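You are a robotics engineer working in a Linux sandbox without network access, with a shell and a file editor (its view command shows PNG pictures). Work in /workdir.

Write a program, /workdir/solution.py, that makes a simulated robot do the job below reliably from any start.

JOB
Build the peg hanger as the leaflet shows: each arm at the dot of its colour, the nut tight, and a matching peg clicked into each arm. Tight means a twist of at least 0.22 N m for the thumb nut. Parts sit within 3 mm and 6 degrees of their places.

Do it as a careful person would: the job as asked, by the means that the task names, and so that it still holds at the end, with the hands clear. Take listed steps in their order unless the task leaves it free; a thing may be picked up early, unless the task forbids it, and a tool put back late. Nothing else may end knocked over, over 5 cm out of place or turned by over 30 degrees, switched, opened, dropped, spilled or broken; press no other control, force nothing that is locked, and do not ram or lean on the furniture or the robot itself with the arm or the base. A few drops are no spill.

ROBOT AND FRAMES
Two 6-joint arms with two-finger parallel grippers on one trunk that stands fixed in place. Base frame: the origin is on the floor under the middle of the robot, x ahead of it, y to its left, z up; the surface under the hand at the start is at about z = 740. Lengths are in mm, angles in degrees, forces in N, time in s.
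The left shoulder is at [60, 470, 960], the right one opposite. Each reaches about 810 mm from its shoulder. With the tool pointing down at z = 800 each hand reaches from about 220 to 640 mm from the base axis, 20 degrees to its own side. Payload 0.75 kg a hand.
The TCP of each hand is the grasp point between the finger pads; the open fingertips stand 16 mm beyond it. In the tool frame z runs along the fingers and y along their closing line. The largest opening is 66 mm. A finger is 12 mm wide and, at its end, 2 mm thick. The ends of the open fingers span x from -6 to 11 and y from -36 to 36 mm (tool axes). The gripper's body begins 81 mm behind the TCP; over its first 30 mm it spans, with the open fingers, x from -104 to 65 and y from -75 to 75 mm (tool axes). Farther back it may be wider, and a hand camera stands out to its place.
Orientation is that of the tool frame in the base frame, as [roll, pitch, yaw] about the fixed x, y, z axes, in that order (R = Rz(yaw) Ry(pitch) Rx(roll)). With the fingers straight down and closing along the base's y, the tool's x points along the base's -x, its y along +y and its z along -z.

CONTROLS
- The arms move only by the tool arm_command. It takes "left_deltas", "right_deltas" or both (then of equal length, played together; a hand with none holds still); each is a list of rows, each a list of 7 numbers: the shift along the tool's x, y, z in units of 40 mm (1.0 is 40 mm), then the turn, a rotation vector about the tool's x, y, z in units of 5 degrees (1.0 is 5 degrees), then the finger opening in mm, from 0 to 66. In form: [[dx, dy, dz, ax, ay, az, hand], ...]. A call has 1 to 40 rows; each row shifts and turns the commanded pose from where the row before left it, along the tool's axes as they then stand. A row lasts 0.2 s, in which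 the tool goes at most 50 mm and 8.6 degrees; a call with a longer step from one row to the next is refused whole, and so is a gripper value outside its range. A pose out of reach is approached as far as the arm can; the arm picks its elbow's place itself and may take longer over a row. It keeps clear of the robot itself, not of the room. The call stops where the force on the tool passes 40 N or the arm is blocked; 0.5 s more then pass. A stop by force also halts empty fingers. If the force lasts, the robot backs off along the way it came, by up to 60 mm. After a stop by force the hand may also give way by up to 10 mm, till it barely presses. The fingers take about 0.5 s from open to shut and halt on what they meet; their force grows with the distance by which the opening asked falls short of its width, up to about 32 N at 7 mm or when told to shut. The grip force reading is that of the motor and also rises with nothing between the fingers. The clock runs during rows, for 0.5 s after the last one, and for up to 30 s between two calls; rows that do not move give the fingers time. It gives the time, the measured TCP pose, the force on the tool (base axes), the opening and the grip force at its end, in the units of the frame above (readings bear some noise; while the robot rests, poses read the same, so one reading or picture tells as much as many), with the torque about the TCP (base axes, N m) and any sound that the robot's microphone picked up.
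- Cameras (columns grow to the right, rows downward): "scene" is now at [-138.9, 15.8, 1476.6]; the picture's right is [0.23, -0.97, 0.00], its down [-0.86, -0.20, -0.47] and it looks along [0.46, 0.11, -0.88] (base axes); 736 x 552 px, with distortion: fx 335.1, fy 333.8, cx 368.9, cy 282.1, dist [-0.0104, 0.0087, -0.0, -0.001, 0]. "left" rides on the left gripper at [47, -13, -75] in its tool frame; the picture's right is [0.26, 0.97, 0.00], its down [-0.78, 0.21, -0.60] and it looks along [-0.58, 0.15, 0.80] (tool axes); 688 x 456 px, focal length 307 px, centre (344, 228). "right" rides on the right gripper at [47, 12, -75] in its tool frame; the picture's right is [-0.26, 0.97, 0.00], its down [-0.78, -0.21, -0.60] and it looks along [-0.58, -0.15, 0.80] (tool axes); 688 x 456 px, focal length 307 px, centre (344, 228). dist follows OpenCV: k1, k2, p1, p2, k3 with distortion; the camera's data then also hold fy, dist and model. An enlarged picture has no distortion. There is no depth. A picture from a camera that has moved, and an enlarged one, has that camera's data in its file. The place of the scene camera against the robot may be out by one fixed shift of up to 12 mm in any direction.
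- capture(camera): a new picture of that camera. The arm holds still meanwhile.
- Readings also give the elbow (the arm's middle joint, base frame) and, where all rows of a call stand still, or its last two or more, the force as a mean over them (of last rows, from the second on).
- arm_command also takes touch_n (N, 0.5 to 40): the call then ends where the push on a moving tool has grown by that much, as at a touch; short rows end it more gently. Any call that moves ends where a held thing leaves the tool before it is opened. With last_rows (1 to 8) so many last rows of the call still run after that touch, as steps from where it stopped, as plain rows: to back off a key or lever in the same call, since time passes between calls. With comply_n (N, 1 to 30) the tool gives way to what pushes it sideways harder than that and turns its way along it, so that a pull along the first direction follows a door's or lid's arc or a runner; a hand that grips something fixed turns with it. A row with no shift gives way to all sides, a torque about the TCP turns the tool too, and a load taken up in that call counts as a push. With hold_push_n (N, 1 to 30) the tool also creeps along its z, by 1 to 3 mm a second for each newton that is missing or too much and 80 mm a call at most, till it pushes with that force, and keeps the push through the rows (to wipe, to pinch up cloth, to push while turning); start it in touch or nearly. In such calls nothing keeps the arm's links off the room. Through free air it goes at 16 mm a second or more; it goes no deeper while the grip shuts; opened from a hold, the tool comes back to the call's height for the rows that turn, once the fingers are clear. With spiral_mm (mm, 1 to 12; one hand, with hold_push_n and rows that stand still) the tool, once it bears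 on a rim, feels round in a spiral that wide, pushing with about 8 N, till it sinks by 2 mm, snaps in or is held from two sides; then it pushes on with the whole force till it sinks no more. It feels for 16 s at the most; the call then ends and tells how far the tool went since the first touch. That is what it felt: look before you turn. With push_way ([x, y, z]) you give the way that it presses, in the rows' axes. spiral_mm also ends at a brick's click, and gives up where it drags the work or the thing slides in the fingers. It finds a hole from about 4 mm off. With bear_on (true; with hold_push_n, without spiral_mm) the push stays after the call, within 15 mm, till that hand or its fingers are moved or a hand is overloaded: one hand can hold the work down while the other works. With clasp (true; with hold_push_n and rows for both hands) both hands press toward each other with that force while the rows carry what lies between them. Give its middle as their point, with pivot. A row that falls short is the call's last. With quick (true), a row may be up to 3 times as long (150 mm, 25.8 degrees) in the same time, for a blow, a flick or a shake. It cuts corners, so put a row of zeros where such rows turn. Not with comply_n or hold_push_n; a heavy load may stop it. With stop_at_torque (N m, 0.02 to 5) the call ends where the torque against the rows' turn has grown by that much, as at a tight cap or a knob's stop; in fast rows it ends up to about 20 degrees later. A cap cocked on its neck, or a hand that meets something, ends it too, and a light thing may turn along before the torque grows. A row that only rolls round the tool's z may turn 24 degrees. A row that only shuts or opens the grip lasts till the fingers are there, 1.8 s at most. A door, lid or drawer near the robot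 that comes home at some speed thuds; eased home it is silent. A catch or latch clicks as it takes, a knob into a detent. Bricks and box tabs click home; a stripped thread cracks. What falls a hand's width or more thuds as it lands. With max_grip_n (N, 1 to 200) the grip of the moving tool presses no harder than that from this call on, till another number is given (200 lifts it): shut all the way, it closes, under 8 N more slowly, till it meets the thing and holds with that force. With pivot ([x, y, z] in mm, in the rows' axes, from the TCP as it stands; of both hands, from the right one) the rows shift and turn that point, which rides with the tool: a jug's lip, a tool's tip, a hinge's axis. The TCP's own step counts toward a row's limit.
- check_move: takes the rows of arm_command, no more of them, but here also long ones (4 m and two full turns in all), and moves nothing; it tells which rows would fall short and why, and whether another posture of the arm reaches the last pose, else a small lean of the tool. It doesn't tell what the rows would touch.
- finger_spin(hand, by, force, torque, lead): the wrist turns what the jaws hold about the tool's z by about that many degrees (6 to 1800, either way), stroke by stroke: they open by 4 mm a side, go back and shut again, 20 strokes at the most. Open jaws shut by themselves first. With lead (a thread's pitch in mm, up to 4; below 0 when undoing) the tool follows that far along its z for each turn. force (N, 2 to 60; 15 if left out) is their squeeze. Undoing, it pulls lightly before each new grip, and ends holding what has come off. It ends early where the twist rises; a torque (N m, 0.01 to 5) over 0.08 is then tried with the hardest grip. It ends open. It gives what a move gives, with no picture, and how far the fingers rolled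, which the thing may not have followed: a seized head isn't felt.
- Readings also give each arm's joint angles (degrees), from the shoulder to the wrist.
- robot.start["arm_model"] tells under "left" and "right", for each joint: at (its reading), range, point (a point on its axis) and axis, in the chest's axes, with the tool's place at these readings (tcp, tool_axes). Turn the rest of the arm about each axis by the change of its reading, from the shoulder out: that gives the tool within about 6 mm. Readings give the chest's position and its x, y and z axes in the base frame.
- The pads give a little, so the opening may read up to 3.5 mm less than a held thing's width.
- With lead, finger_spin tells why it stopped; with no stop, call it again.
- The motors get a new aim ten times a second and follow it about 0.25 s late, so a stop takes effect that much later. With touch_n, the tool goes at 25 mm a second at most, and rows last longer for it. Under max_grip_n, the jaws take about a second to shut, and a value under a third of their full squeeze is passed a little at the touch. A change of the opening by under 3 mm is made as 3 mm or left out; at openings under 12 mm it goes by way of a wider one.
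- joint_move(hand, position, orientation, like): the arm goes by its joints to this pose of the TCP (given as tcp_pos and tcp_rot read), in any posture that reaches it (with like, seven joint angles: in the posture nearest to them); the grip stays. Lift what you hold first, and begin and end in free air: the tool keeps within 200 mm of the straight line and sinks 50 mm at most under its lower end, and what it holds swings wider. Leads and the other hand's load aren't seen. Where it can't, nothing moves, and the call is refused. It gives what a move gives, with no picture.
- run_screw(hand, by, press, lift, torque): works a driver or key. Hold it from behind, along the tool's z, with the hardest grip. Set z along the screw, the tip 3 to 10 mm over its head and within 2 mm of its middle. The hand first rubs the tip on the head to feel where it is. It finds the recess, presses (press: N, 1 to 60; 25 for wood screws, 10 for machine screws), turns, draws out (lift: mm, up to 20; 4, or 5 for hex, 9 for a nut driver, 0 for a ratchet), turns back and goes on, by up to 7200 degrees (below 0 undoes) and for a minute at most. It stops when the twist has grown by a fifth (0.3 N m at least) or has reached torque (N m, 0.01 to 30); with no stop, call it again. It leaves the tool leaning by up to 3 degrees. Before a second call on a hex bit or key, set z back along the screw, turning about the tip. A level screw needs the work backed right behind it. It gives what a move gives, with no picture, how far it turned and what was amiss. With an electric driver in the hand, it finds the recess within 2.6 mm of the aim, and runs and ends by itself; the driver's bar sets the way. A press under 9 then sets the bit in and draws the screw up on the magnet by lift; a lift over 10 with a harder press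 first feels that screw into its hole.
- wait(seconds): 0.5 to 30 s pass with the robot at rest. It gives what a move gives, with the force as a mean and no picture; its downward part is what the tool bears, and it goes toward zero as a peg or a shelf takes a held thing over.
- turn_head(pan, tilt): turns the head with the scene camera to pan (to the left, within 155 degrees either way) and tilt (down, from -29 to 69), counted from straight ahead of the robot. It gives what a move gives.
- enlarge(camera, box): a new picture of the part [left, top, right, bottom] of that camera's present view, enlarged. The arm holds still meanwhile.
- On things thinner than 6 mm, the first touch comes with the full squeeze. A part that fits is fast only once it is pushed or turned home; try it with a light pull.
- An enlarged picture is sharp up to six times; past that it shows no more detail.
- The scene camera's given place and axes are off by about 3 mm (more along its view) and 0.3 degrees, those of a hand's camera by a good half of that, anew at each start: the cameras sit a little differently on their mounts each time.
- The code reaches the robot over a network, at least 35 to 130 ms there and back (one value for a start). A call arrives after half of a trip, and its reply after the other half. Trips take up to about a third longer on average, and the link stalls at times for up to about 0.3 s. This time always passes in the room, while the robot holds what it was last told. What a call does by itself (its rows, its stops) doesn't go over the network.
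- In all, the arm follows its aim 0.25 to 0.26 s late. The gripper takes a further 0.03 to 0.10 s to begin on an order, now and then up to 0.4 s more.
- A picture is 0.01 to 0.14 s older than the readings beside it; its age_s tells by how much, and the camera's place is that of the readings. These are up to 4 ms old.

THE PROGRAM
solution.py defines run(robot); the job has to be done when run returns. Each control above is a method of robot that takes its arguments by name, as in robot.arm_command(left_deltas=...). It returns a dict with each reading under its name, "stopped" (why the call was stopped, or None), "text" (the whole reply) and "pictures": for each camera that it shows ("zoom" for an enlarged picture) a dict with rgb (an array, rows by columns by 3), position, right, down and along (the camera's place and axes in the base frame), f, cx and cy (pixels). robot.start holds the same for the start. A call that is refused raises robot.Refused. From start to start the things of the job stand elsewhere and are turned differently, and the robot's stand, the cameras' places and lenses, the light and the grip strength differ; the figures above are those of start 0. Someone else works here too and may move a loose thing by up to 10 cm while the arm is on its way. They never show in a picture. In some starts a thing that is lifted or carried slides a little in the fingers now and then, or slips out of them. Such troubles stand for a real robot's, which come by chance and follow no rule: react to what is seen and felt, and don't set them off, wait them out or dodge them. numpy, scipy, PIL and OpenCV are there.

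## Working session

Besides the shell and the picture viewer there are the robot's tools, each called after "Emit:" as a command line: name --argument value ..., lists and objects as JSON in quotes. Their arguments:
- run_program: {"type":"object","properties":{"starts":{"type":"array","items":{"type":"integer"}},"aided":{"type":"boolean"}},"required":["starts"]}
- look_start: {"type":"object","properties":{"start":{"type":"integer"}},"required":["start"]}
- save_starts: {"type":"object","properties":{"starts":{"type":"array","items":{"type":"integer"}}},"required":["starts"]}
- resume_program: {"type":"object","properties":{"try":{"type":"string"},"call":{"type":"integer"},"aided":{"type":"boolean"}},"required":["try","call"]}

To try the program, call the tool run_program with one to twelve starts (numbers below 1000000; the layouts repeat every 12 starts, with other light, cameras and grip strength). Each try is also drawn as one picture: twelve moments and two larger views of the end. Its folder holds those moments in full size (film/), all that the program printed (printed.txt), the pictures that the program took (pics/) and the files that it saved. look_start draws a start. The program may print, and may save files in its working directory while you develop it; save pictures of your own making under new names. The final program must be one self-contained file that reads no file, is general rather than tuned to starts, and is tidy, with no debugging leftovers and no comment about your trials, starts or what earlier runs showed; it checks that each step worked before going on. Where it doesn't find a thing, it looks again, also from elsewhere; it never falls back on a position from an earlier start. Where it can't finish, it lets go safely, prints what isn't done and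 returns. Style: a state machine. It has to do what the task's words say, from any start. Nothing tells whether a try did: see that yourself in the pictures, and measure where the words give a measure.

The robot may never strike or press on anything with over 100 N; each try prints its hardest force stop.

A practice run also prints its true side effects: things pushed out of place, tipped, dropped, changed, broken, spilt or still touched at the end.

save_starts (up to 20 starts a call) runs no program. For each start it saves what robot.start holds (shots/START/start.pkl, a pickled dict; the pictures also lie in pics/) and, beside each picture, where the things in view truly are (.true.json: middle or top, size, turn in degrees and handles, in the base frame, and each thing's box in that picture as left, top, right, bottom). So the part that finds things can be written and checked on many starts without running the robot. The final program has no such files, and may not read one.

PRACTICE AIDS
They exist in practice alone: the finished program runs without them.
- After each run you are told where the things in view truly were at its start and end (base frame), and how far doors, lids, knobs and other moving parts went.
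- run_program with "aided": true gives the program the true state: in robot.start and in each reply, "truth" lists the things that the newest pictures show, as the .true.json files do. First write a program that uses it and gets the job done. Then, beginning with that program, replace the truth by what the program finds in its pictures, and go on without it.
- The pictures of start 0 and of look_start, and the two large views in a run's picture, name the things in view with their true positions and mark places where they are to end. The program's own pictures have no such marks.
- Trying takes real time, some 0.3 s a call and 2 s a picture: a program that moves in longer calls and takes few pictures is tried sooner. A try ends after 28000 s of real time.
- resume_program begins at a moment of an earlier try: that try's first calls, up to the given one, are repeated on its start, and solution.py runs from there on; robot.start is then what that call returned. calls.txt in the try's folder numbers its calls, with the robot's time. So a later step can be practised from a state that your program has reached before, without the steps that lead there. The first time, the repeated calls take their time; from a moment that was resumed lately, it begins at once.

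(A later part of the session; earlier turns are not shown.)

```bash
cd /workdir; cat src/35_finding.py src/40_hand.py src/45_eyes.py
```

```text
# ---------------------------------------------------------------- finding things in the scene camera's pictures

def plan_view(view, height, xs, ys, step):
    """The picture as seen from straight above at some height, and the point of each of its cells."""
    x, y = np.meshgrid(np.arange(*xs, step), np.arange(*ys, step), indexing="ij")
    points = np.stack([x, y, np.full_like(x, height)], -1)
    return cv2.cvtColor(sample(view.rgb, view.pixels(points)), cv2.COLOR_RGB2HSV), points


def find_stand(view):
    """The middle of the wooden ring that holds the hub."""
    hsv, points = plan_view(view, HUB_TOP + STAND_RIM, (200, 900), (-500, 500), 4.0)
    wood = (np.abs(hsv[..., 0] - 36) < 18) & (hsv[..., 1] > 0.22)
    radius = np.hypot(*np.mgrid[-38:39, -38:39]) * 4
    pattern = 1.0 * (np.abs(radius - 91) < 31) - (np.abs(radius - 142) < 8) - 2 * (radius < 38)
    score = cv2.filter2D(wood.astype(np.float32), -1, pattern)
    return points[np.unravel_index(score.argmax(), score.shape)]


def find_hub(view):
    """The hub's pose from its ring of dots, and the colour of each slot; None if the dots do not show."""
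    colours, dots = [], []
    for colour in COLOURS:
        _, _, stats, centres = cv2.connectedComponentsWithStats((view.map(colour) > 0.5).astype(np.uint8))
        for stat, dot in zip(stats[1:], view.on_plane(centres[1:], HUB_TOP)):
            if 35 < stat[cv2.CC_STAT_AREA] / view.scale(dot) ** 2 / -unit(dot - view.eye)[2] < 100:
                colours.append(colour)
                dots.append(dot)
    if len(dots) < 6:
        return None

    def gaps(frame):
        return np.linalg.norm(apply(frame, circle(DOT_CIRCLE, 0, count=8))[:, None] - dots, axis=2)

    frames = [upright((bearing(a - b) + 22.5) % 45 - 22.5, (a + b) / 2) for a, b in itertools.combinations(dots, 2)]
    frame = min(frames, key=lambda frame: np.minimum(gaps(frame).min(1), 4).sum())
    seen = [colours[row.argmin()] if row.min() < 4 else None for row in gaps(frame)]
    seen = [colour or seen[k - 4] for k, colour in enumerate(seen)]
    return (frame, seen) if all(seen.count(colour) == 2 for colour in COLOURS) else None


def find_leaflet(view, hub, blockers):
    """The leaflet as a wall that leans back from the near edge of the bright sheet behind the stand."""
    hsv, points = plan_view(view, TABLE, (hub[0, 3] + 60, hub[0, 3] + 400), (-520, 520), 4.0)
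    hidden = covered(view, points.reshape(-1, 3), blockers).reshape(points.shape[:2])
    sheet = (hsv[..., 2] > 1.2 * np.percentile(hsv[..., 2], 35)) & (hsv[..., 1] < 0.2) & ~hidden
    sheet = cv2.morphologyEx(sheet.astype(np.uint8), cv2.MORPH_OPEN, np.ones((2, 4))) > 0
    columns = np.flatnonzero(sheet.any(0))
    if len(columns) < 20:
        return None
    edge = points[sheet[:, columns].argmax(0), columns]

    def foot_at(yaw):
        depths = edge @ rot_z(yaw)[:, 0]
        depth = np.percentile(depths, 8)
        return (np.abs(depths - depth) < 4).sum(), yaw, depth

    _, yaw, depth = max(map(foot_at, range(-30, 31)))
    across = np.percentile(edge @ rot_z(yaw)[:, 1], [1, 99])
    steps = [box((18 * k, 220), across, (0, 40 * k + 40)) for k in range(8)]
    return Shape(steps), upright(yaw, rot_z(yaw) @ (depth - 3, 0, TABLE))


def blobs(view, colour, known):
    """The pixels of each patch of a colour that lies outside a mask of known things, nearest first."""
    mask = ((view.map(colour) > 0.5) & (known == 0)).astype(np.uint8)
    mask = cv2.morphologyEx(mask, cv2.MORPH_OPEN, np.ones((2, 2)))
    count, labels, stats, centres = cv2.connectedComponentsWithStats(cv2.dilate(mask, np.ones((7, 5))))
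    for label in range(1, count):
        if stats[label, cv2.CC_STAT_AREA] > 60:
            pixels = np.argwhere((labels == label) & (mask > 0))[:, ::-1].astype(float)
            if 110 < len(pixels) / view.scale(view.on_plane(centres[label], TABLE)) ** 2 < 5000:
                yield pixels


def guesses(view, part, pixels, ground):
    """The poses in which a part could make a patch, the usual ones first."""
    floor = ground(view, pixels.mean(0))
    spots = view.on_plane(pixels, floor + 8)
    middle = spots.mean(0)
    yaw = bearing(np.linalg.svd(spots[:, :2] - middle[:2], full_matrices=False)[2][0])
    if isinstance(part, Peg):
        yield [raised(upright(turn, view.on_plane(pixels.mean(0), RACK_TOP + 30)), -30) for turn in (0, 90)]
        yield [part.laid(rest, yaw + turn, middle, floor) for rest in part.rests[1:] for turn in (0, 180)]
    elif isinstance(part, Arm):
        for rests in (part.rests[:1], part.rests[1:]):
            yield [part.laid(rest, yaw + turn, middle, floor) for rest in rests for turn in (0, 180)]
    else:
        yield [part.laid(part.rests[0], turn, middle, floor) for turn in (0, 15, 30)[:3 if isinstance(part, Nut) else 1]]


def level_with(view, part, frame, like):
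    """The part moved along the line of sight to the height that it has in another pose."""
    middle = apply(frame, part.shape.middle)
    return shifted(frame, view.on_plane(view.pixels(middle), apply(like, part.shape.middle)[2]) - middle)


def explain(view, candidates, pixels, ground, blockers):
    """The one of the candidate parts that makes a patch, with its pose set, or None."""
    best, best_score = None, 0.5
    rounds = [guesses(view, part, pixels, ground) for part in candidates]
    for frames in itertools.zip_longest(*rounds, fillvalue=[]):
        for part, guess in [(part, guess) for part, some in zip(candidates, frames) for guess in some]:
            start = level_with(view, part, slide_search(view, part.shape, guess, 28, blockers)[0], guess)
            slack = 0.3 if part.settled(guess) else 4
            fit = fit_shape([(view, blockers)], part.shape, start, part.loosely(start, (9, 9, 5, slack, slack, 12)),
                            (4, 2, 1.5))
            mask = cv2.dilate(paint(view, [(part.shape, fit.frame)]), np.ones((3, 3)))
            score = fit.share * sample(mask, pixels[None]).mean() * min(1, fit.count / 30)
            if score > best_score and not part.belied(view, fit.frame, blockers):
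                best, best_score = type(part)(part.colour, level_with(view, part, fit.frame, guess)), score
        best_score += 0.15 * (best is not None)
        if best_score > 0.9:
            break
    return best


def find_parts(view, ground, blockers, known):
    """The parts in a picture that are not among the known ones."""
    mask = cv2.dilate(paint(view, known), np.ones((5, 5)))
    patches = [(colour, pixels) for colour in COLOURS + ("teal", "dark") for pixels in blobs(view, colour, mask)]
    found = []
    for colour, pixels in sorted(patches, key=lambda patch: -patch[1][:, 1].max()):
        spot = view.on_plane(pixels.mean(0), TABLE)
        if 200 < spot[0] < 920 and abs(spot[1]) < 640 and view.inside(pixels).all():
            kinds = {"teal": [Nut], "dark": [Disc]}.get(colour, [Arm, Peg])
            part = explain(view, [kind(colour) for kind in kinds], pixels, ground, blockers + [p.item for p in found])
            found += [part] if part else []
    return found


# ---------------------------------------------------------------- driving one arm

class Setback(Exception):
    """A step did not work out; the state machine looks again and goes on from what it sees."""


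def between(a, b, share):
    """The pose part of the way from a to b, along a straight line."""
    turn = rot(share * unrot(b[:3, :3] @ a[:3, :3].T))
    return pose(turn @ a[:3, :3], a[:3, 3] + share * (b[:3, 3] - a[:3, 3]))


def row_count(a, b, shift=47.0, turn=8.3):
    step = twist(inverse(a) @ b)
    return max(1, int(np.ceil(max(norm(step[:3]) / shift, norm(step[3:]) / turn))))


def backed(tool, back, up=0.0):
    """A tool pose drawn back along the fingers and lifted."""
    return shifted(tool, up * UP - back * tool[:3, 2])


class Hand:
    """One arm. Poses and joint angles are true ones: the readings corrected by the calibration.

    The joints are soft and stick, so the motors' `aim` leads them by a modelled lag plus a learnt `bias`.
    A stop or a row that falls short moves the aim by an unknown amount; the hand is then `adrift`.
    A held part is the `load`; `hold` is its pose in the tool frame.
    """

    STIFFNESS = np.array([200.0, 250.0, 330.0, 65.0, 60.0, 10.0])
    REVERSAL_COST = np.array([0.2, 9.0, 4.0, 0.2, 0.3, 0.1])
    LIFTS = ((0, 0), (60, 0), (0, 60), (60, 60), (120, 120))
    ARCHES = ((0, 0), (4, 0), (9, 0.5), (15, 0.8), (22, 1), (32, 1))
    FOREARM = Shape([box((-32, 32), (-32, 32), (-20, Links.FOREARM + 20))])

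    def __init__(self, robot, side):
        self.robot, self.side, self.gripper = robot, side, Gripper(side)
        self.model, self.links = Links(side), Links(side)
        self.offsets, self.bias, self.way = np.zeros((3, 6))
        self.opening, self.load, self.hold, self.sounds = WIDEST, None, None, ""
        self.read(robot.start)
        self.aim, self.adrift = self.model.forward(self.reading), True
        self.parking = self.model.solve(pose(tool_axes(55 * self.links.sign, 54), (400, -400 * self.links.sign, 1020)))

    def read(self, reply):
        """Take the joint readings, refined by the finer reading of the tool's pose."""
        angles = np.delete(reply[self.side + "_joint angles"], 2)
        axes = Rotation.from_euler("xyz", reply[self.side + "_tcp_rot"], degrees=True).as_matrix()
        frame, slopes = self.model.forward(angles), self.model.jacobian(angles)
        miss = np.r_[reply[self.side + "_tcp_pos"] - frame[:3, 3], unrot(axes @ frame[:3, :3].T)]
        weighted = slopes.T / np.repeat([0.1, 0.06], 3) ** 2
        self.reading = angles + np.linalg.solve(weighted @ slopes + np.eye(6) / 0.05 ** 2, weighted @ miss)
        self.width = reply[self.side + "_grip_width"]
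        self.force = np.array(reply[self.side + "_ft_force"])
        self.moment = np.array(reply[self.side + "_moment"])
        self.reply = reply
        self.sounds += str(reply.get("heard", ""))
        if self.load:
            self.load.frame = self.frame @ self.hold

    @property
    def angles(self):
        return self.reading + self.offsets

    @property
    def frame(self):
        return self.links.forward(self.angles)

    @property
    def bodies(self):
        forearm = self.FOREARM, self.links.chain(self.angles)[1]
        return self.gripper.bodies(self.frame, self.width + 1) + [forearm]

    @property
    def cloud(self):
        """Points on the gripper and its load, in the tool frame."""
        cloud = self.gripper.cloud(max(self.opening, self.width))
        return np.vstack([cloud, apply(self.hold, self.load.points)]) if self.load else cloud

    @property
    def tip(self):
        """The leading point of the load, in the tool frame."""
        return apply(self.hold, self.load.tip)

    @property
    def gripping(self):
        return self.load is not None and self.opening == 0 and self.width > 4

    def correction(self, reading):
        """The motion that takes a pose as read to the true one."""
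        return self.links.forward(reading + self.offsets) @ inverse(self.model.forward(reading))

    def solve(self, frame):
        angles = self.links.solve(frame)
        if self.links.room(angles) < -8:
            raise Setback(f"the {self.side} hand cannot reach that far")
        return angles

    def send(self, aims, openings=None, **options):
        """Play motor aims, one row each or more where a step is too long. Returns why it stopped, or None."""
        rows = []
        for aim, opening in zip(aims, openings or [self.opening] * len(aims)):
            start, count = self.aim, 1 if options.get("quick") else row_count(self.aim, aim)
            for index in range(count):
                target = between(start, aim, (index + 1) / count)
                step = twist(inverse(self.aim) @ target).round(7)
                rows.append([*(step[:3] / 40).tolist(), *(step[3:] / 5).tolist(), float(opening)])
                self.aim, self.opening = target, opening
        stopped = None
        while rows and not stopped:
            self.read(self.robot.arm_command(**{self.side + "_deltas": rows[:40]}, **options))
            rows, stopped = rows[40:], self.reply["stopped"]
            self.adrift |= bool(stopped) or "out of reach" in self.reply["text"]
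        if stopped:
            self.aim = self.model.forward(self.reading + 0.6 * self.links.lag(self.angles, 0))
        return stopped

    def move(self, aims, openings=None, **options):
        stopped = self.send(aims, openings, **options)
        if stopped:
            raise Setback(f"the {self.side} hand was {stopped}")

    def aim_for(self, angles, way):
        """The motor aim that brings the joints, moving that way, to these angles."""
        lead = angles - self.offsets + self.links.lag(angles, way) + self.bias
        lead[2] = max(lead[2], Links.STRAIGHT + 8)
        return self.model.forward(lead)

    def learn(self, moved):
        """Update the bias from where the joints have come to rest in free air."""
        gap = self.model.solve(self.aim) - self.reading
        low, high = gap - self.links.lag(self.angles, 1), gap - self.links.lag(self.angles, -1)
        at_edge = (np.abs(self.way) == 1) & (moved * self.way > 0.03)
        self.bias = np.nan_to_num(np.where(at_edge, np.where(self.way > 0, low, high), np.clip(self.bias, low, high)))

    def aims_along(self, path):
        self.bias, aims = np.zeros(6), []
        for previous, angles in zip([self.angles] + path, path):
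            self.way = np.clip((angles - previous) / 0.12, -1, 1)
            aims.append(self.aim_for(angles, self.way))
        return aims

    def follow(self, path, rest=0):
        """Move through free air along a path of joint angles."""
        aims = self.aims_along(path)
        self.move(aims + aims[-1:] * rest)
        self.learn(self.way)
        if self.adrift or np.abs(self.bias).max() > 2.5:
            self.anchor(path[-1])

    def line(self, start, goal, step=20.0):
        """Joint angles along the straight line between two poses."""
        count = row_count(start, goal, step, step / 4)
        return [self.solve(between(start, goal, (index + 1) / count)) for index in range(count)]

    def spaced(self, path):
        """A dense path of joint angles, thinned out to one point a row."""
        frames = self.links.forward(path)
        shifts = np.linalg.norm(np.diff(frames[:, :3, 3], axis=0), axis=1)
        turned = np.degrees(np.linalg.norm(np.diff(frames[:, :3, :3], axis=0), axis=(1, 2)) / np.sqrt(2))
        rows = np.r_[0, np.cumsum(np.max([shifts / 44, turned / 7.8, np.abs(np.diff(path, axis=0)).max(1) / 12], 0))]
        marks = np.linspace(0, rows[-1], int(rows[-1]) + 2)[1:]
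        return list(np.column_stack([np.interp(marks, rows, joint) for joint in path.T]))

    def ascent(self, angles, height):
        """Postures from this one straight up, as far as they are within reach."""
        frame = self.links.forward(angles)
        path = self.links.solve(np.array([raised(frame, lift) for lift in range(0, height + 1, 10)]))
        return np.vstack([angles, path[1:][np.minimum.accumulate(self.links.room(path[1:])) > -2]])

    def route(self, room, start, goal):
        """A path between two postures that arches over the obstacles, with whatever the hand holds."""
        cloud, shares = self.cloud, np.linspace(0, 1, 49)[:, None]
        best, best_clearance = None, -np.inf
        for (rise, fall), (arch, delay) in itertools.product(self.LIFTS, self.ARCHES):
            up, down = self.ascent(start, rise), self.ascent(goal, fall)[::-1]
            path = up[-1] + (shares - delay * sin(360 * shares) / (2 * np.pi)) * (down[0] - up[-1])
            path[:, 1] -= arch * sin(180 * shares[:, 0])
            frames = self.links.forward(path)
            points, places = apply_all(frames, cloud), frames[:, :3, 3]
            close = np.linalg.norm(places[:, None] - places[[0, -1]], axis=2).min(1) < 25
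            clearance = np.where(close, room.clearance(points, 0) + 1, room.clearance(points, 2))[1:-1].min()
            if clearance > best_clearance:
                best, best_clearance = np.vstack([up[:-1], path, down[1:]]), clearance
            if clearance > 0:
                break
        if best_clearance < -10:
            raise Setback(f"the {self.side} hand has no clear way")
        return self.spaced(best)

    def travel(self, room, goal, leave=(), arrive=None, rest=1):
        """Go through the tool poses `leave`, over to the posture `goal`, and straight on to the pose `arrive`."""
        path = [self.angles]
        for frame in leave:
            path += self.line(self.links.forward(path[-1]), frame)
        if self.adrift and leave:
            self.follow(path[1:])
            path = [self.angles]
        path += self.route(room, path[-1], goal)
        if arrive is not None:
            path += self.line(self.links.forward(goal), arrive, 15)
        self.follow(path[1:], rest)

    def reachable(self, frames):
        return [frame for frame in frames if self.links.room(self.links.solve(frame)) > -6]

    def anchor(self, angles):
        """Go to joint angles in free air by an absolute move, which also tells where the motors' aim is."""
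        self.bias, self.way = np.zeros((2, 6))
        aim = self.aim_for(angles, self.way)
        self.read(self.robot.joint_move(
            hand=self.side, position=aim[:3, 3].tolist(), like=np.insert(angles, 2, 0).tolist(),
            orientation=Rotation.from_matrix(aim[:3, :3]).as_euler("xyz", degrees=True).tolist()))
        self.aim, self.adrift = aim, False

    def slopes_at(self, point):
        """The Jacobian of a point of the tool."""
        slopes = self.links.jacobian(self.angles)
        slopes[:3] += np.radians(np.cross(slopes[3:].T, self.frame[:3, :3] @ point).T)
        return slopes

    def miss(self, goal, point):
        return np.r_[apply(goal, point) - apply(self.frame, point), unrot(goal[:3, :3] @ self.frame[:3, :3].T)]

    def nudge(self, goal, point, touching=False):
        """One small step that brings a point of the tool to its place in a goal pose.

        The big joints stick most, so they turn back only where the others cannot make up for them.
        """
        slack = np.array([0.25, 0.25, 0.8, 0.7, 0.7, 0.7])
        slopes, miss = self.slopes_at(point) / slack[:, None], self.miss(goal, point) / slack
        options = []
        for frozen in ([], [1], [2], [1, 2]):
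            free = slopes * ~np.isin(np.arange(6), frozen)
            step = np.linalg.solve(free.T @ free + 0.05 * np.eye(6), free.T @ miss)
            options.append((norm(slopes @ step - miss) ** 2 + self.REVERSAL_COST @ (step * self.way < -0.02), step))
        step = min(options, key=lambda option: option[0])[1]
        self.way = np.where(np.abs(step) > 0.02, np.sign(step), self.way)
        before = self.angles
        self.move([self.aim_for(before + step, self.way)])
        if not touching:
            self.learn(self.angles - before)

    def steer(self, goal, point, level, height, tries=4):
        """Nudge until a point is within a level distance and a height of its place. Returns whether it is."""
        for remaining in range(tries, -1, -1):
            miss = self.miss(goal, point)
            if norm(miss[:2]) < level and abs(miss[2]) < height and norm(miss[3:]) < 2:
                return True
            if remaining:
                self.nudge(goal, point)
        return False

    def press(self, goal, point, force):
        """Push down with a point of the tool, keeping the tool straight over or under a goal pose."""
        def posture():
            return self.solve(raised(goal, -self.miss(goal, point)[2]))

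        give = np.degrees(-force * np.degrees(0.001) * self.slopes_at(point)[2] / self.STIFFNESS)
        self.way = np.array([0, min(force, 1), 0, 0, 0, 0])
        aim = self.aim_for(posture() + give, self.way)
        self.move([between(self.aim, aim, 0.5), aim])
        self.bias = np.clip(self.bias + 0.5 * (posture() - self.angles), -1.5, 1.5)

    def feel(self, force):
        """Press the load on a rim and feel round for the hole."""
        self.send([self.aim] * 2, hold_push_n=force, spiral_mm=4, push_way=(-UP @ self.aim[:3, :3]).tolist())
        self.adrift = True

    def stroke(self, path, wide, tight):
        """Swing back along a path with open fingers, then grip and swing forward again, all in one go."""
        aims = self.aims_along(path[-2::-1] + path[1:])
        back, forth = aims[:len(path) - 1], aims[len(path) - 1:]
        pause = [raised(self.aim, 0.1), self.aim], [back[-1], raised(back[-1], 0.1), back[-1]]
        self.move(pause[0] + back + pause[1] + forth, [wide] * (len(back) + 3) + [tight] * (len(forth) + 2), quick=True)

    def set_fingers(self, opening, **options):
        self.move([self.aim], [opening], **options)


# ---------------------------------------------------------------- cameras and their calibration

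class Eyes:
    """Takes pictures with calibrated camera poses. All cameras are calibrated together on views of the hub."""

    CAMERAS = ("scene", "left", "right")

    def __init__(self, robot, hands):
        self.robot, self.hands = robot, hands
        self.mounts = {camera: np.eye(4) for camera in self.CAMERAS}
        self.lenses = {camera: View(robot.start["pictures"][camera]) for camera in self.CAMERAS}
        self.seats = {side: inverse(hand.frame) @ self.lenses[side].frame for side, hand in hands.items()}
        self.sightings, self.known = [], np.zeros((7, 6))

    def place(self, camera, given, reading):
        correction = self.hands[camera].correction(reading) if camera in self.hands else np.eye(4)
        return correction @ given @ self.mounts[camera]

    def view(self, camera, picture):
        view = View(picture)
        view.camera, view.given = camera, view.frame
        view.reading = self.hands[camera].reading if camera in self.hands else None
        view.frame = self.place(camera, view.given, view.reading)
        return view

    def seat(self, side):
        """A hand camera's pose in its tool frame."""
        return self.seats[side] @ self.mounts[side]

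    def capture(self, camera):
        self.lenses[camera] = self.view(camera, self.robot.capture(camera=camera)["pictures"][camera])
        return self.lenses[camera]

    def outlook(self, camera, tool=None):
        """The whole view that a camera has now, or would have at a tool pose, without taking a picture."""
        lens = copy.copy(self.lenses[camera])
        if camera in self.hands:
            lens.frame = (self.hands[camera].frame if tool is None else tool) @ self.seat(camera)
        else:
            lens.frame = self.place(camera, lens.given, None)
        return lens

    def zoom(self, camera, points, margin):
        """An enlarged picture that shows the points and a margin in millimetres round them."""
        lens = self.outlook(camera)
        size = np.array([lens.width, lens.height], float)
        pixels = np.clip(lens.pixels(points), 0, size)
        low, high = pixels.min(0), pixels.max(0)
        half = size * np.clip(((high - low + 2 * margin * lens.scale(points.mean(0))) / size).max(), 1 / 6, 1) / 2
        middle = np.clip((low + high) / 2, half, size - half)
        reply = self.robot.enlarge(camera=camera, box=np.r_[middle - half, middle + half].round(1).tolist())
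        return self.view(camera, reply["pictures"]["zoom"])

    def calibrate(self, view, fit, hub):
        """Add a sighting of the hub and solve for all offsets again. Returns the hub's pose."""
        weight = np.linalg.cholesky(np.linalg.inv(fit.covariance + np.diag(np.repeat([0.2, 0.03], 3) ** 2))).T
        self.sightings.append((view.camera, view.given, view.reading, inverse(view.frame) @ fit.frame, weight))
        level = upright(heading(hub), (hub[0, 3], hub[1, 3], HUB_TOP))
        joints, mount = [0.6, 0.6, 0.6, 2, 2, 2], [1.2, 1.2, 2.5, 0.17, 0.17, 0.17]
        spread = np.array([joints, joints, [2.5] * 6, [7, 7, 7, 0.3, 0.3, 0.3], mount, mount, [99, 99, 0.2, 0.1, 0.1, 99]])

        def misses(values):
            self.known = values.reshape(7, 6).copy()
            for hand, offsets, shift in zip(self.hands.values(), self.known, self.known[2].reshape(2, 3)):
                hand.offsets, hand.links.shoulder = offsets, hand.model.shoulder + shift
            self.mounts = dict(zip(self.CAMERAS, map(untwist, self.known[3:6])))
            return np.concatenate([values / spread.ravel()] + [
                weight @ twist(inverse(self.place(camera, given, reading) @ seen) @ level @ untwist(self.known[6]))
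                for camera, given, reading, seen, weight in self.sightings])

        values = np.r_[self.known[:6].ravel(), twist(inverse(level) @ hub)]
        miss = misses(values)
        slopes = np.column_stack([(misses(values + step) - miss) * 100 for step in np.eye(len(values)) * 0.01])
        for _ in range(3):
            values = values - np.linalg.lstsq(slopes, misses(values), rcond=None)[0]
        misses(values)
        return level @ untwist(self.known[6])
```

```bash
cd /workdir; cat src/50_planning.py src/60_world.py
```

```text
# ---------------------------------------------------------------- choosing hands and grips

class Hold:
    """A hand at a part that has some pose. It comes at the part as `approach` has it and ends up with `grip`."""

    def __init__(self, hand, approach, frame, cost):
        self.hand, self.approach, self.frame, self.cost = hand, approach, frame, cost
        self.grip, self.opening, self.free = approach.square, approach.opening, None
        self.key = hand.side, self.grip

    def tool_at(self, frame):
        return frame @ self.approach.frame

    @property
    def tool(self):
        return self.tool_at(self.frame)


def strain(links, angles):
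    """How badly a posture suits fine work: stretched, near a joint limit or twisted."""
    room = links.room(angles)
    stretch = np.maximum(60 + Links.STRAIGHT - angles[..., 2], 0) / 17
    cost = (stretch ** 2 + (np.maximum(28 - angles[..., 4], 0) / 12) ** 2 + (np.maximum(9 - room, 0) / 6) ** 2
            + np.abs(angles[..., 3]) / 120 + np.abs(angles[..., 5]) / 150)
    return np.where(room > 1.5, cost, np.inf)


class Planner:
    """Finds the way of one part to a goal: in one hand, by way of the table, or from hand to hand."""

    SPOTS = [(x, y) for x in (305, 360, 420) for y in range(-240, 241, 60)]
    MEETING = (370, 0, 960)
    SKEWS = [(yaw, roll) for yaw in (0, 14, -14, 27, -27, 40, -40, 52, -52) for roll in (0, 8, -8, 16, -16, 24, -24)]

    def __init__(self, hands, room, part, failed=()):
        self.hands, self.room, self.part, self.failed = hands, room, part, failed

    def holds(self, frames, keys, costs=0.0):
        """The holds within reach at some poses of the part, for some (side, grip) pairs, cheapest first."""
        frames, found = np.array(frames), []
        for hand in self.hands.values():
            grips = [grip for side, grip in keys if side == hand.side]
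            if grips and len(frames):
                tools = frames[:, None] @ np.array([grip.frame for grip in grips])
                cost = strain(hand.links, hand.links.solve(tools)) + np.reshape(costs, (-1, 1))
                cost += [sum(grip.likeness(other) for side, other in self.failed if side == hand.side) for grip in grips]
                found += [Hold(hand, grips[g], frames[f], cost[f, g]) for f, g in np.argwhere(cost < 20)]
        return sorted(found, key=lambda hold: hold.cost)

    def either_hand(self, grips):
        return list(itertools.product(self.hands, grips))

    def takes(self, skews):
        """The best free holds that pick the part up where it is, with the fingers closing about level."""
        part, found = self.part, []
        grips = [grip for grip in part.grips if abs(part.frame[2, :3] @ grip.frame[:3, 1]) < 0.5]
        for yaw, roll in skews:
            turned = [part.askew(grip, yaw, roll) for grip in grips if abs(yaw) <= grip.swivel] if yaw or roll else grips
            found += self.holds([part.frame], self.either_hand(turned), bool(yaw or roll) + abs(yaw) / 16 + (roll / 10) ** 2)
        return self.best_of_each(sorted(found, key=lambda hold: hold.cost))

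    def free(self, hold):
        """Whether the hand fits there, open and shut, and can lift from there."""
        if hold.free is None:
            hand, tool = hold.hand, hold.tool
            hold.free = (all(self.room.hand_clearance(hand.gripper, tool, opening)[0] >= 0
                             for opening in (hold.opening, hold.grip.width))
                         and hand.links.room(hand.links.solve(raised(tool, 45))) > -2)
            if hold.free and hold.approach is not hold.grip:
                cloud = apply(inverse(hold.frame) @ tool, hand.gripper.cloud(hold.opening))
                swept = apply_all(np.array([hold.frame, tool @ inverse(hold.grip.frame)]), self.part.points)
                before, after = (self.room.height(swept) > TABLE + 5).sum(1)
                hold.free = self.part.shape.distance(cloud).min() > 2.5 and after <= before
        return hold.free

    def best_of_each(self, holds):
        """For each hand and grip, the cheapest hold that is free."""
        best = {}
        for hold in holds:
            if hold.key not in best and self.free(hold):
                best[hold.key] = hold
        return best

    def linked(self, frames, ends):
        """For each pose of the part, the (cost, hold there, end) that lead on to one of the ends, cheapest first."""
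        links = {frame.tobytes(): [] for frame in frames}
        for hold in self.holds(frames, ends):
            end = ends[hold.key]
            links[hold.frame.tobytes()].append((hold.cost + hold.grip.cost + end.cost, hold, end))
        return [sorted(links[frame.tobytes()], key=lambda link: link[0]) for frame in frames]

    def direct(self, takes, puts):
        for key in takes.keys() & puts.keys():
            yield takes[key].cost + takes[key].grip.cost + puts[key].cost, [takes[key], puts[key]]

    def table_poses(self, rests):
        part = self.part
        frames = [part.laid(rest, yaw, spot, TABLE) for rest in rests for spot in self.SPOTS for yaw in range(0, 360, 20)]
        points = apply_all(np.array(frames), part.points[::5])
        return [frame for frame, height in zip(frames, self.room.height(points, 2).max(1)) if height < TABLE + 15]

    def by_table(self, takes, puts):
        frames = self.table_poses(self.part.rests[:1])
        pairs = [(downs, ups) for downs, ups in zip(self.linked(frames, takes), self.linked(frames, puts)) if downs and ups]
        for downs, ups in sorted(pairs, key=lambda pair: pair[0][0][0] + pair[1][0][0])[:25]:
            down, up = (next((link for link in links if self.free(link[1])), None) for links in (downs, ups))
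            if down and up:
                yield down[0] + up[0] + 4, [down[2], down[1], up[1], up[2]]

    def apart(self, giver, taker):
        """Whether two hands can hold the part together, the one coming and the other leaving."""
        for back_giver, back_taker in ((0, 0), (0, 15), (0, 40), (15, 0), (40, 0)):
            cloud = apply(backed(taker.grip.frame, back_taker), taker.hand.gripper.cloud(taker.grip.opening))
            for opening in (giver.grip.width, giver.grip.opening):
                bodies = giver.hand.gripper.bodies(backed(giver.grip.frame, back_giver), opening)
                for (shape, frame), margin in zip(bodies, (7, 7, 22)):
                    if shape.distance(apply(inverse(frame), cloud)).min() < margin:
                        return False
        return True

    def by_hand(self, takes, puts):
        attitudes = self.part.airs if self.part.toppled else self.part.rests[:1]
        frames = [pose(rot_z(yaw) @ attitude, self.MEETING) for yaw in range(0, 360, 15) for attitude in attitudes]
        pairs = {}
        for gives, gets in zip(self.linked(frames, takes), self.linked(frames, puts)):
            for give, get in itertools.product(gives, gets):
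                key, cost = (give[1].key, get[1].key), give[0] + get[0] + 5
                if give[1].hand is not get[1].hand and cost < pairs.get(key, (np.inf,))[0]:
                    pairs[key] = cost, [give[2], give[1], get[1], get[2]]
        for cost, holds in sorted(pairs.values(), key=lambda pair: pair[0]):
            give, get = holds[1:3]
            facing = (give.tool[1, 2] - get.tool[1, 2]) * give.hand.links.sign > 0.6
            if facing and norm(give.grip.point - get.grip.point) > 15 and self.apart(give, get):
                yield cost, holds

    def by_relay(self, takes, puts):
        """Ways from one hand to the other and back."""
        relays = [Hold(hand, grip, None, 0) for hand in self.hands.values() for grip in self.part.grips]
        for cost, holds in itertools.islice(self.by_hand({hold.key: hold for hold in relays}, puts), 12):
            for first_cost, first in itertools.islice(self.by_hand(takes, {holds[1].key: holds[0]}), 1):
                yield first_cost + cost, first[:3] + holds[1:]

    def aside(self, hand):
        """The hold in which a hand lays its load down on a free part of the table, however it grips it."""
        grip = Grip(apply(inverse(hand.hold), PINCH), hand.hold[:3, :3].T, hand.width + 1.3, 0)
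        for drop in (0, 8, 20, 40):
            for rest in self.part.rests:
                frames = [raised(frame, drop) for frame in self.table_poses([rest])]
                for best in self.best_of_each(self.holds(frames, [(hand.side, grip)])).values():
                    return best
        raise Setback(f"there is no place to put the {self.part.name} down")

    def plan(self, goals, costs):
        """The cheapest (cost, holds): one to take and one to put, and two more between them for each change of grip."""
        part, best = self.part, (np.inf, None)
        takes = self.takes(self.SKEWS[:None if part.toppled else 1])
        puts = self.best_of_each(self.holds(goals, self.either_hand(grip for grip in part.grips if grip.precise), costs))

        def better(plans):
            return min([best, *plans], key=lambda plan: plan[0])

        best = better(self.direct(takes, puts))
        if isinstance(part, Peg):
            if best[0] > 6:
                best = better(itertools.islice(self.by_hand(takes, puts), 1))
            if best[0] > 22:
                best = better(itertools.islice(self.by_relay(takes, puts), 2))
        elif part.toppled:
            upright_again = self.best_of_each(self.holds(self.table_poses(part.rests[:1]), self.either_hand(part.grips)))
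            best = better(itertools.islice(self.by_hand(takes, upright_again), 1))
        elif best[0] > 6:
            best = better(self.by_table(takes, puts))
            if best[0] > 14 and isinstance(part, Arm):
                best = better(self.by_table(self.takes(self.SKEWS), puts))
        return best


# ---------------------------------------------------------------- the places that the leaflet gives the parts

class Seat:
    """A place for one part on the hub or on a seated arm, filled in a step of the leaflet.

    `entry` is how far above its place the part starts to go in; `bite` further down it is surely in.
    `slack` is how far beside its place the cameras may show a part that is in.
    """

    def __init__(self, step, kind, colour, base, local, entry, bite):
        self.step, self.kind, self.colour, self.name = step, kind, colour, kind(colour).name
        self.base, self.local, self.entry, self.bite = base, local, entry, bite
        self.slack, self.part, self.done = 4.0 if kind in (Disc, Nut) else 2.5, None, False

    @property
    def host(self):
        return self.base.part if isinstance(self.base, Seat) else self.base

    @property
    def frame(self):
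        frame = (self.host or self.base).frame @ self.local
        return upright(heading(frame), frame[:3, 3])

    def takes(self, part):
        return isinstance(part, self.kind) and part.colour == self.colour

    def gap(self, part):
        """How far the part's tip is above its place."""
        return apply(part.frame, part.tip)[2] - apply(self.frame, part.tip)[2]

    def offset(self, part):
        """How far the part's tip is beside its place."""
        return norm((apply(part.frame, part.tip) - apply(self.frame, part.tip))[:2])

    def bites(self, part):
        return self.gap(part) < self.entry - self.bite

    def plugged(self, part):
        """Whether a peg's pin is in this socket. It sticks there: pulling the peg would lift the hanger."""
        return self.kind is Peg and self.bites(part) and self.offset(part) < 7

    def holds(self, part):
        highest = Nut.THREAD + 2.5 if self.kind is Nut else 1.6
        return -2 < self.gap(part) < highest and self.offset(part) < self.slack and lean_of(part.frame) < 5

    def goals(self):
        """The poses in which the part may be let go, and what each costs."""
        if self.kind is Arm:
            return [self.frame, raised(self.frame, 7.8), raised(self.frame, 7.8) @ pose(rot_y(-4))], [0, 1, 2]
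        yaws = np.arange(0, {Peg: 360, Nut: 45, Disc: 15}[self.kind], 7.5)
        frames = [self.frame @ upright(yaw, Nut.THREAD * (self.kind is Nut) * UP) for yaw in yaws]
        return frames, [2.5 * (self.kind is Peg and yaw % 180 > 0) for yaw in yaws]


def seats_on(hub, colours):
    arms = [Seat(2 if colour in COLOURS[:2] else 3, Arm, colour, hub, upright(45 * k, rot_z(45 * k) @ SLOT), -SLOT[2], 3)
            for k, colour in enumerate(colours)]
    pegs = [Seat(arm.step + 4, Peg, arm.colour, arm, pose(None, Arm.SOCKET), Peg.PIN, 2) for arm in arms]
    disc = Seat(4, Disc, "dark", hub, np.eye(4), STUD_TOP, 3)
    nut = Seat(5, Nut, "teal", disc, pose(None, Disc.HEIGHT * UP), STUD_TOP - Disc.HEIGHT, 3)
    return sorted(arms + [disc, nut] + pegs, key=lambda seat: (seat.step, -seat.frame[0, 3]))


# ---------------------------------------------------------------- what is where

class World:
    """The fixtures, the seats and the loose parts, as the cameras last showed them."""

    PLATFORM = Thing(Shape([box((-200, 185), (-700, 700), (TABLE, 865))]), np.eye(4))
    PLAY = (1.5, 1.5, 0.05, 0.1, 0.1, 2)
    SLIPS = [pose(rot_y(pivot), (x, 0, z)) for pivot in (0, 6, -6, 12, -12, 20, -20, 30, -30, 42, -42)
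             for x in (0, 4, -4, 9, -9) for z in (0, 4, -4, 9, -9)]

    def __init__(self, eyes, hands, hub, colours, leaflet):
        self.eyes, self.hands = eyes, hands
        self.hub, self.stand = Thing(hub_shape(colours), hub), Thing(stand_shape(), hub)
        self.leaflet, self.rack = leaflet and Thing(*leaflet), None
        self.seats, self.loose = seats_on(self.hub, colours), []

    @property
    def parts(self):
        return self.loose + [seat.part for seat in self.seats if seat.part]

    @property
    def nut(self):
        return next(seat for seat in self.seats if seat.kind is Nut)

    def items(self, *without):
        things = [self.PLATFORM, self.hub, self.stand, self.leaflet, self.rack] + self.parts
        return [thing.item for thing in things if thing and thing not in without]

    def room(self, *without):
        return Room(self.items(*without, *(hand.load for hand in self.hands.values())))

    def hand_bodies(self, view):
        return [item for side, hand in self.hands.items() for item in hand.bodies[:2 if side == view.camera else None]]

    def blockers(self, view, *without):
        """Everything that may hide a part from a camera."""
        return self.items(self.leaflet, *without) + self.hand_bodies(view)

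    def ground(self, view, pixel):
        """The height of the surface on which a part seen at a pixel would lie."""
        for thing, height in ((self.stand, HUB_TOP + STAND_FLOOR), (self.rack, RACK_TOP)):
            if thing and thing.shape.distance(apply(inverse(thing.frame), view.on_plane(pixel, height + 6) - 11 * UP)) < 0:
                return height
        return TABLE

    def refit(self, view, thing, sigmas, start=None, reaches=(3.0, 1.5, 0.8, 0.5)):
        """Fit a thing near a pose that is off by about these sigmas."""
        start = thing.frame if start is None else start
        return fit_shape([(view, self.blockers(view, thing))], thing.shape, start, thing.loosely(start, sigmas), reaches)

    def survey(self, sign):
        """Look over the left (1) or right (-1) half of the table for loose parts."""
        corners = [(x, sign * y, TABLE) for x, far in ((230, 540), (840, 580)) for y in (-50, far)]
        view = self.eyes.zoom("scene", np.array(corners), 0)
        for part in list(self.loose):
            if view.inside(view.pixels(part.corners)).all():
                start = part.frame
                fit = self.refit(view, part, (4, 4, 4, 0.5, 0.5, 2), reaches=(4.0, 2.0))
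                if not fit.good(0.4, 15) or norm(level_with(view, part, fit.frame, start)[:3, 3] - start[:3, 3]) > 7:
                    self.loose.remove(part)
        self.discover(view)

    def discover(self, view):
        """Add the parts that a picture shows and that are not yet known."""
        known = [(Shape([lathe([(46, STAND_FLOOR), (46, 0)])]), self.hub.frame)] + self.items(self.stand, self.rack)
        found = find_parts(view, self.ground, self.blockers(view), known)
        self.loose += found
        self.line_up([part for part in found if isinstance(part, Peg) and lean_of(part.frame) < 10])

    def line_up(self, pegs):
        """Pegs stand with their jaws along the rack, whose place and direction follow from theirs."""
        if self.rack is None and len(pegs) > 4:
            places = np.array([peg.frame[:3, 3] for peg in pegs])
            yaw = min(range(180), key=lambda yaw: np.ptp(places @ rot_z(yaw)[:, 1]))
            local = places @ rot_z(yaw)
            (left, near, _), (right, far, _) = local.min(0) - 25, local.max(0) + 25
            self.rack = Thing(Shape([box((left, right), (near, far), (TABLE, RACK_TOP - 2))]), upright(yaw, (0, 0, 0)))
        for peg in pegs:
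            peg.frame = upright(heading((self.rack or peg).frame), [*peg.frame[:2, 3], RACK_TOP])

    def look_closely(self, hand, part):
        """Measure a part that a hand is about to take with that hand's camera."""
        view = self.eyes.zoom(hand.side, part.corners, 14)
        start = slide_search(view, part.shape, part.frame, 14, self.blockers(view, part))[0]
        if part.settled(part.frame):
            sigmas = (6, 6, 1 if isinstance(part, Peg) else 2.5, 0.6, 0.6, 6)
            fit = self.refit(view, part, sigmas, level_with(view, part, start, part.frame))
        else:
            fit = self.refit(view, part, (3, 3, 3, 4, 4, 4), start)
        if not fit.good(0.55):
            raise Setback(f"the {part.name} is not where it was")
        part.frame = fit.frame

    def realign(self):
        """Measure the seated arms again: they have play in their slots, and so has the hub in the stand."""
        view = self.eyes.zoom("scene", self.stand.corners, 0)
        for seat in self.seats:
            if seat.kind is Peg:
                arm = seat.host
                starts = [self.hub.frame @ pose(rot_z(yaw)) @ inverse(self.hub.frame) @ arm.frame for yaw in (0, 3, -3, 6, -6)]
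                fit = max((self.refit(view, arm, self.PLAY, start) for start in starts), key=lambda fit: fit.share)
                arm.frame = fit.frame if fit.good(0.55) else arm.frame
                if seat.done:
                    seat.part.frame = upright(heading(seat.part.frame), seat.frame[:3, 3])

    def watch(self, seat, part, cameras):
        """Pictures of a part at its seat, with the seat's host measured anew and each camera lined up on it."""
        host, sights = seat.host, []
        for camera in cameras:
            view = self.eyes.zoom(camera, np.vstack([part.corners, host.corners]), 10)
            if camera == "scene":
                fit = self.refit(view, host, self.PLAY)
                host.frame = fit.frame if fit.good(0.55) else host.frame
            else:
                start = slide_search(view, host.shape, host.frame, 6, self.blockers(view, host))[0]
                fit = self.refit(view, host, (2, 2, 2, 0.2, 0.2, 0.3), start)
                if fit.good(0.5):
                    anchor = apply(inverse(host.frame), seat.frame[:3, 3])
                    view.frame = shifted(view.frame, seat.frame[:3, 3] - apply(fit.frame, anchor))
                elif self.hands[camera].load:
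                    continue
                else:
                    view.doubt = 1.2
            sights.append((view, self.blockers(view, part)))
        return sights

    def locate(self, hand, seat):
        """Measure a load over its seat from the head and from the other hand; it may have slid or swung in the grip."""
        part, pinch = hand.load, hand.frame @ pose(None, PINCH)
        if not hand.gripping:
            raise Setback(f"the {part.name} has fallen")
        sights = self.watch(seat, part, [camera for camera in Eyes.CAMERAS if camera != hand.side or seat.kind is Peg])

        def refine(start):
            return fit_shape(sights, part.shape, start, about(inverse(start) @ pinch, (2, 1, 2, 1.2, 4, 1.2)))

        fit = refine(part.frame)
        if not fit.good(0.62) and not seat.plugged(part):
            evidence = Evidence(sights, part.shape)
            starts = sorted((pinch @ slip @ inverse(pinch) @ part.frame for slip in self.SLIPS), key=evidence)
            slipped = max(map(refine, starts[-3:]), key=lambda fit: fit.share * evidence(fit.frame))
            if slipped.share * evidence(slipped.frame) > 1.15 * fit.share * evidence(fit.frame):
                fit = slipped
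        if not fit.good(0.36):
            raise Setback(f"the {part.name} has slipped in the {hand.side} hand")
        hand.hold, part.frame = inverse(hand.frame) @ fit.frame, fit.frame

    def inspect(self, seat):
        """Measure the part in a seat with all cameras. Returns whether it is there at all."""
        part, fits = seat.part, []
        sights = self.watch(seat, part, Eyes.CAMERAS)
        home = seat.frame if seat.kind is Arm else upright(heading(part.frame), seat.frame[:3, 3])
        starts = [home, part.frame, raised(home, 5), raised(home, seat.entry)]
        if seat.kind is Nut:
            starts = [start @ pose(rot_z(yaw)) for start in (part.frame, *starts[2:], home) for yaw in (0, 15, 30)]
        for start in starts:
            fits.append(fit_shape(sights, part.shape, start, part.loosely(start, (1.5, 1.5, 4, 3, 3, 4))))
            if fits[-1].good(0.65):
                break
        fit = max(fits, key=lambda fit: fit.share)
        part.frame = fit.frame
        return fit.good(0.42)
```

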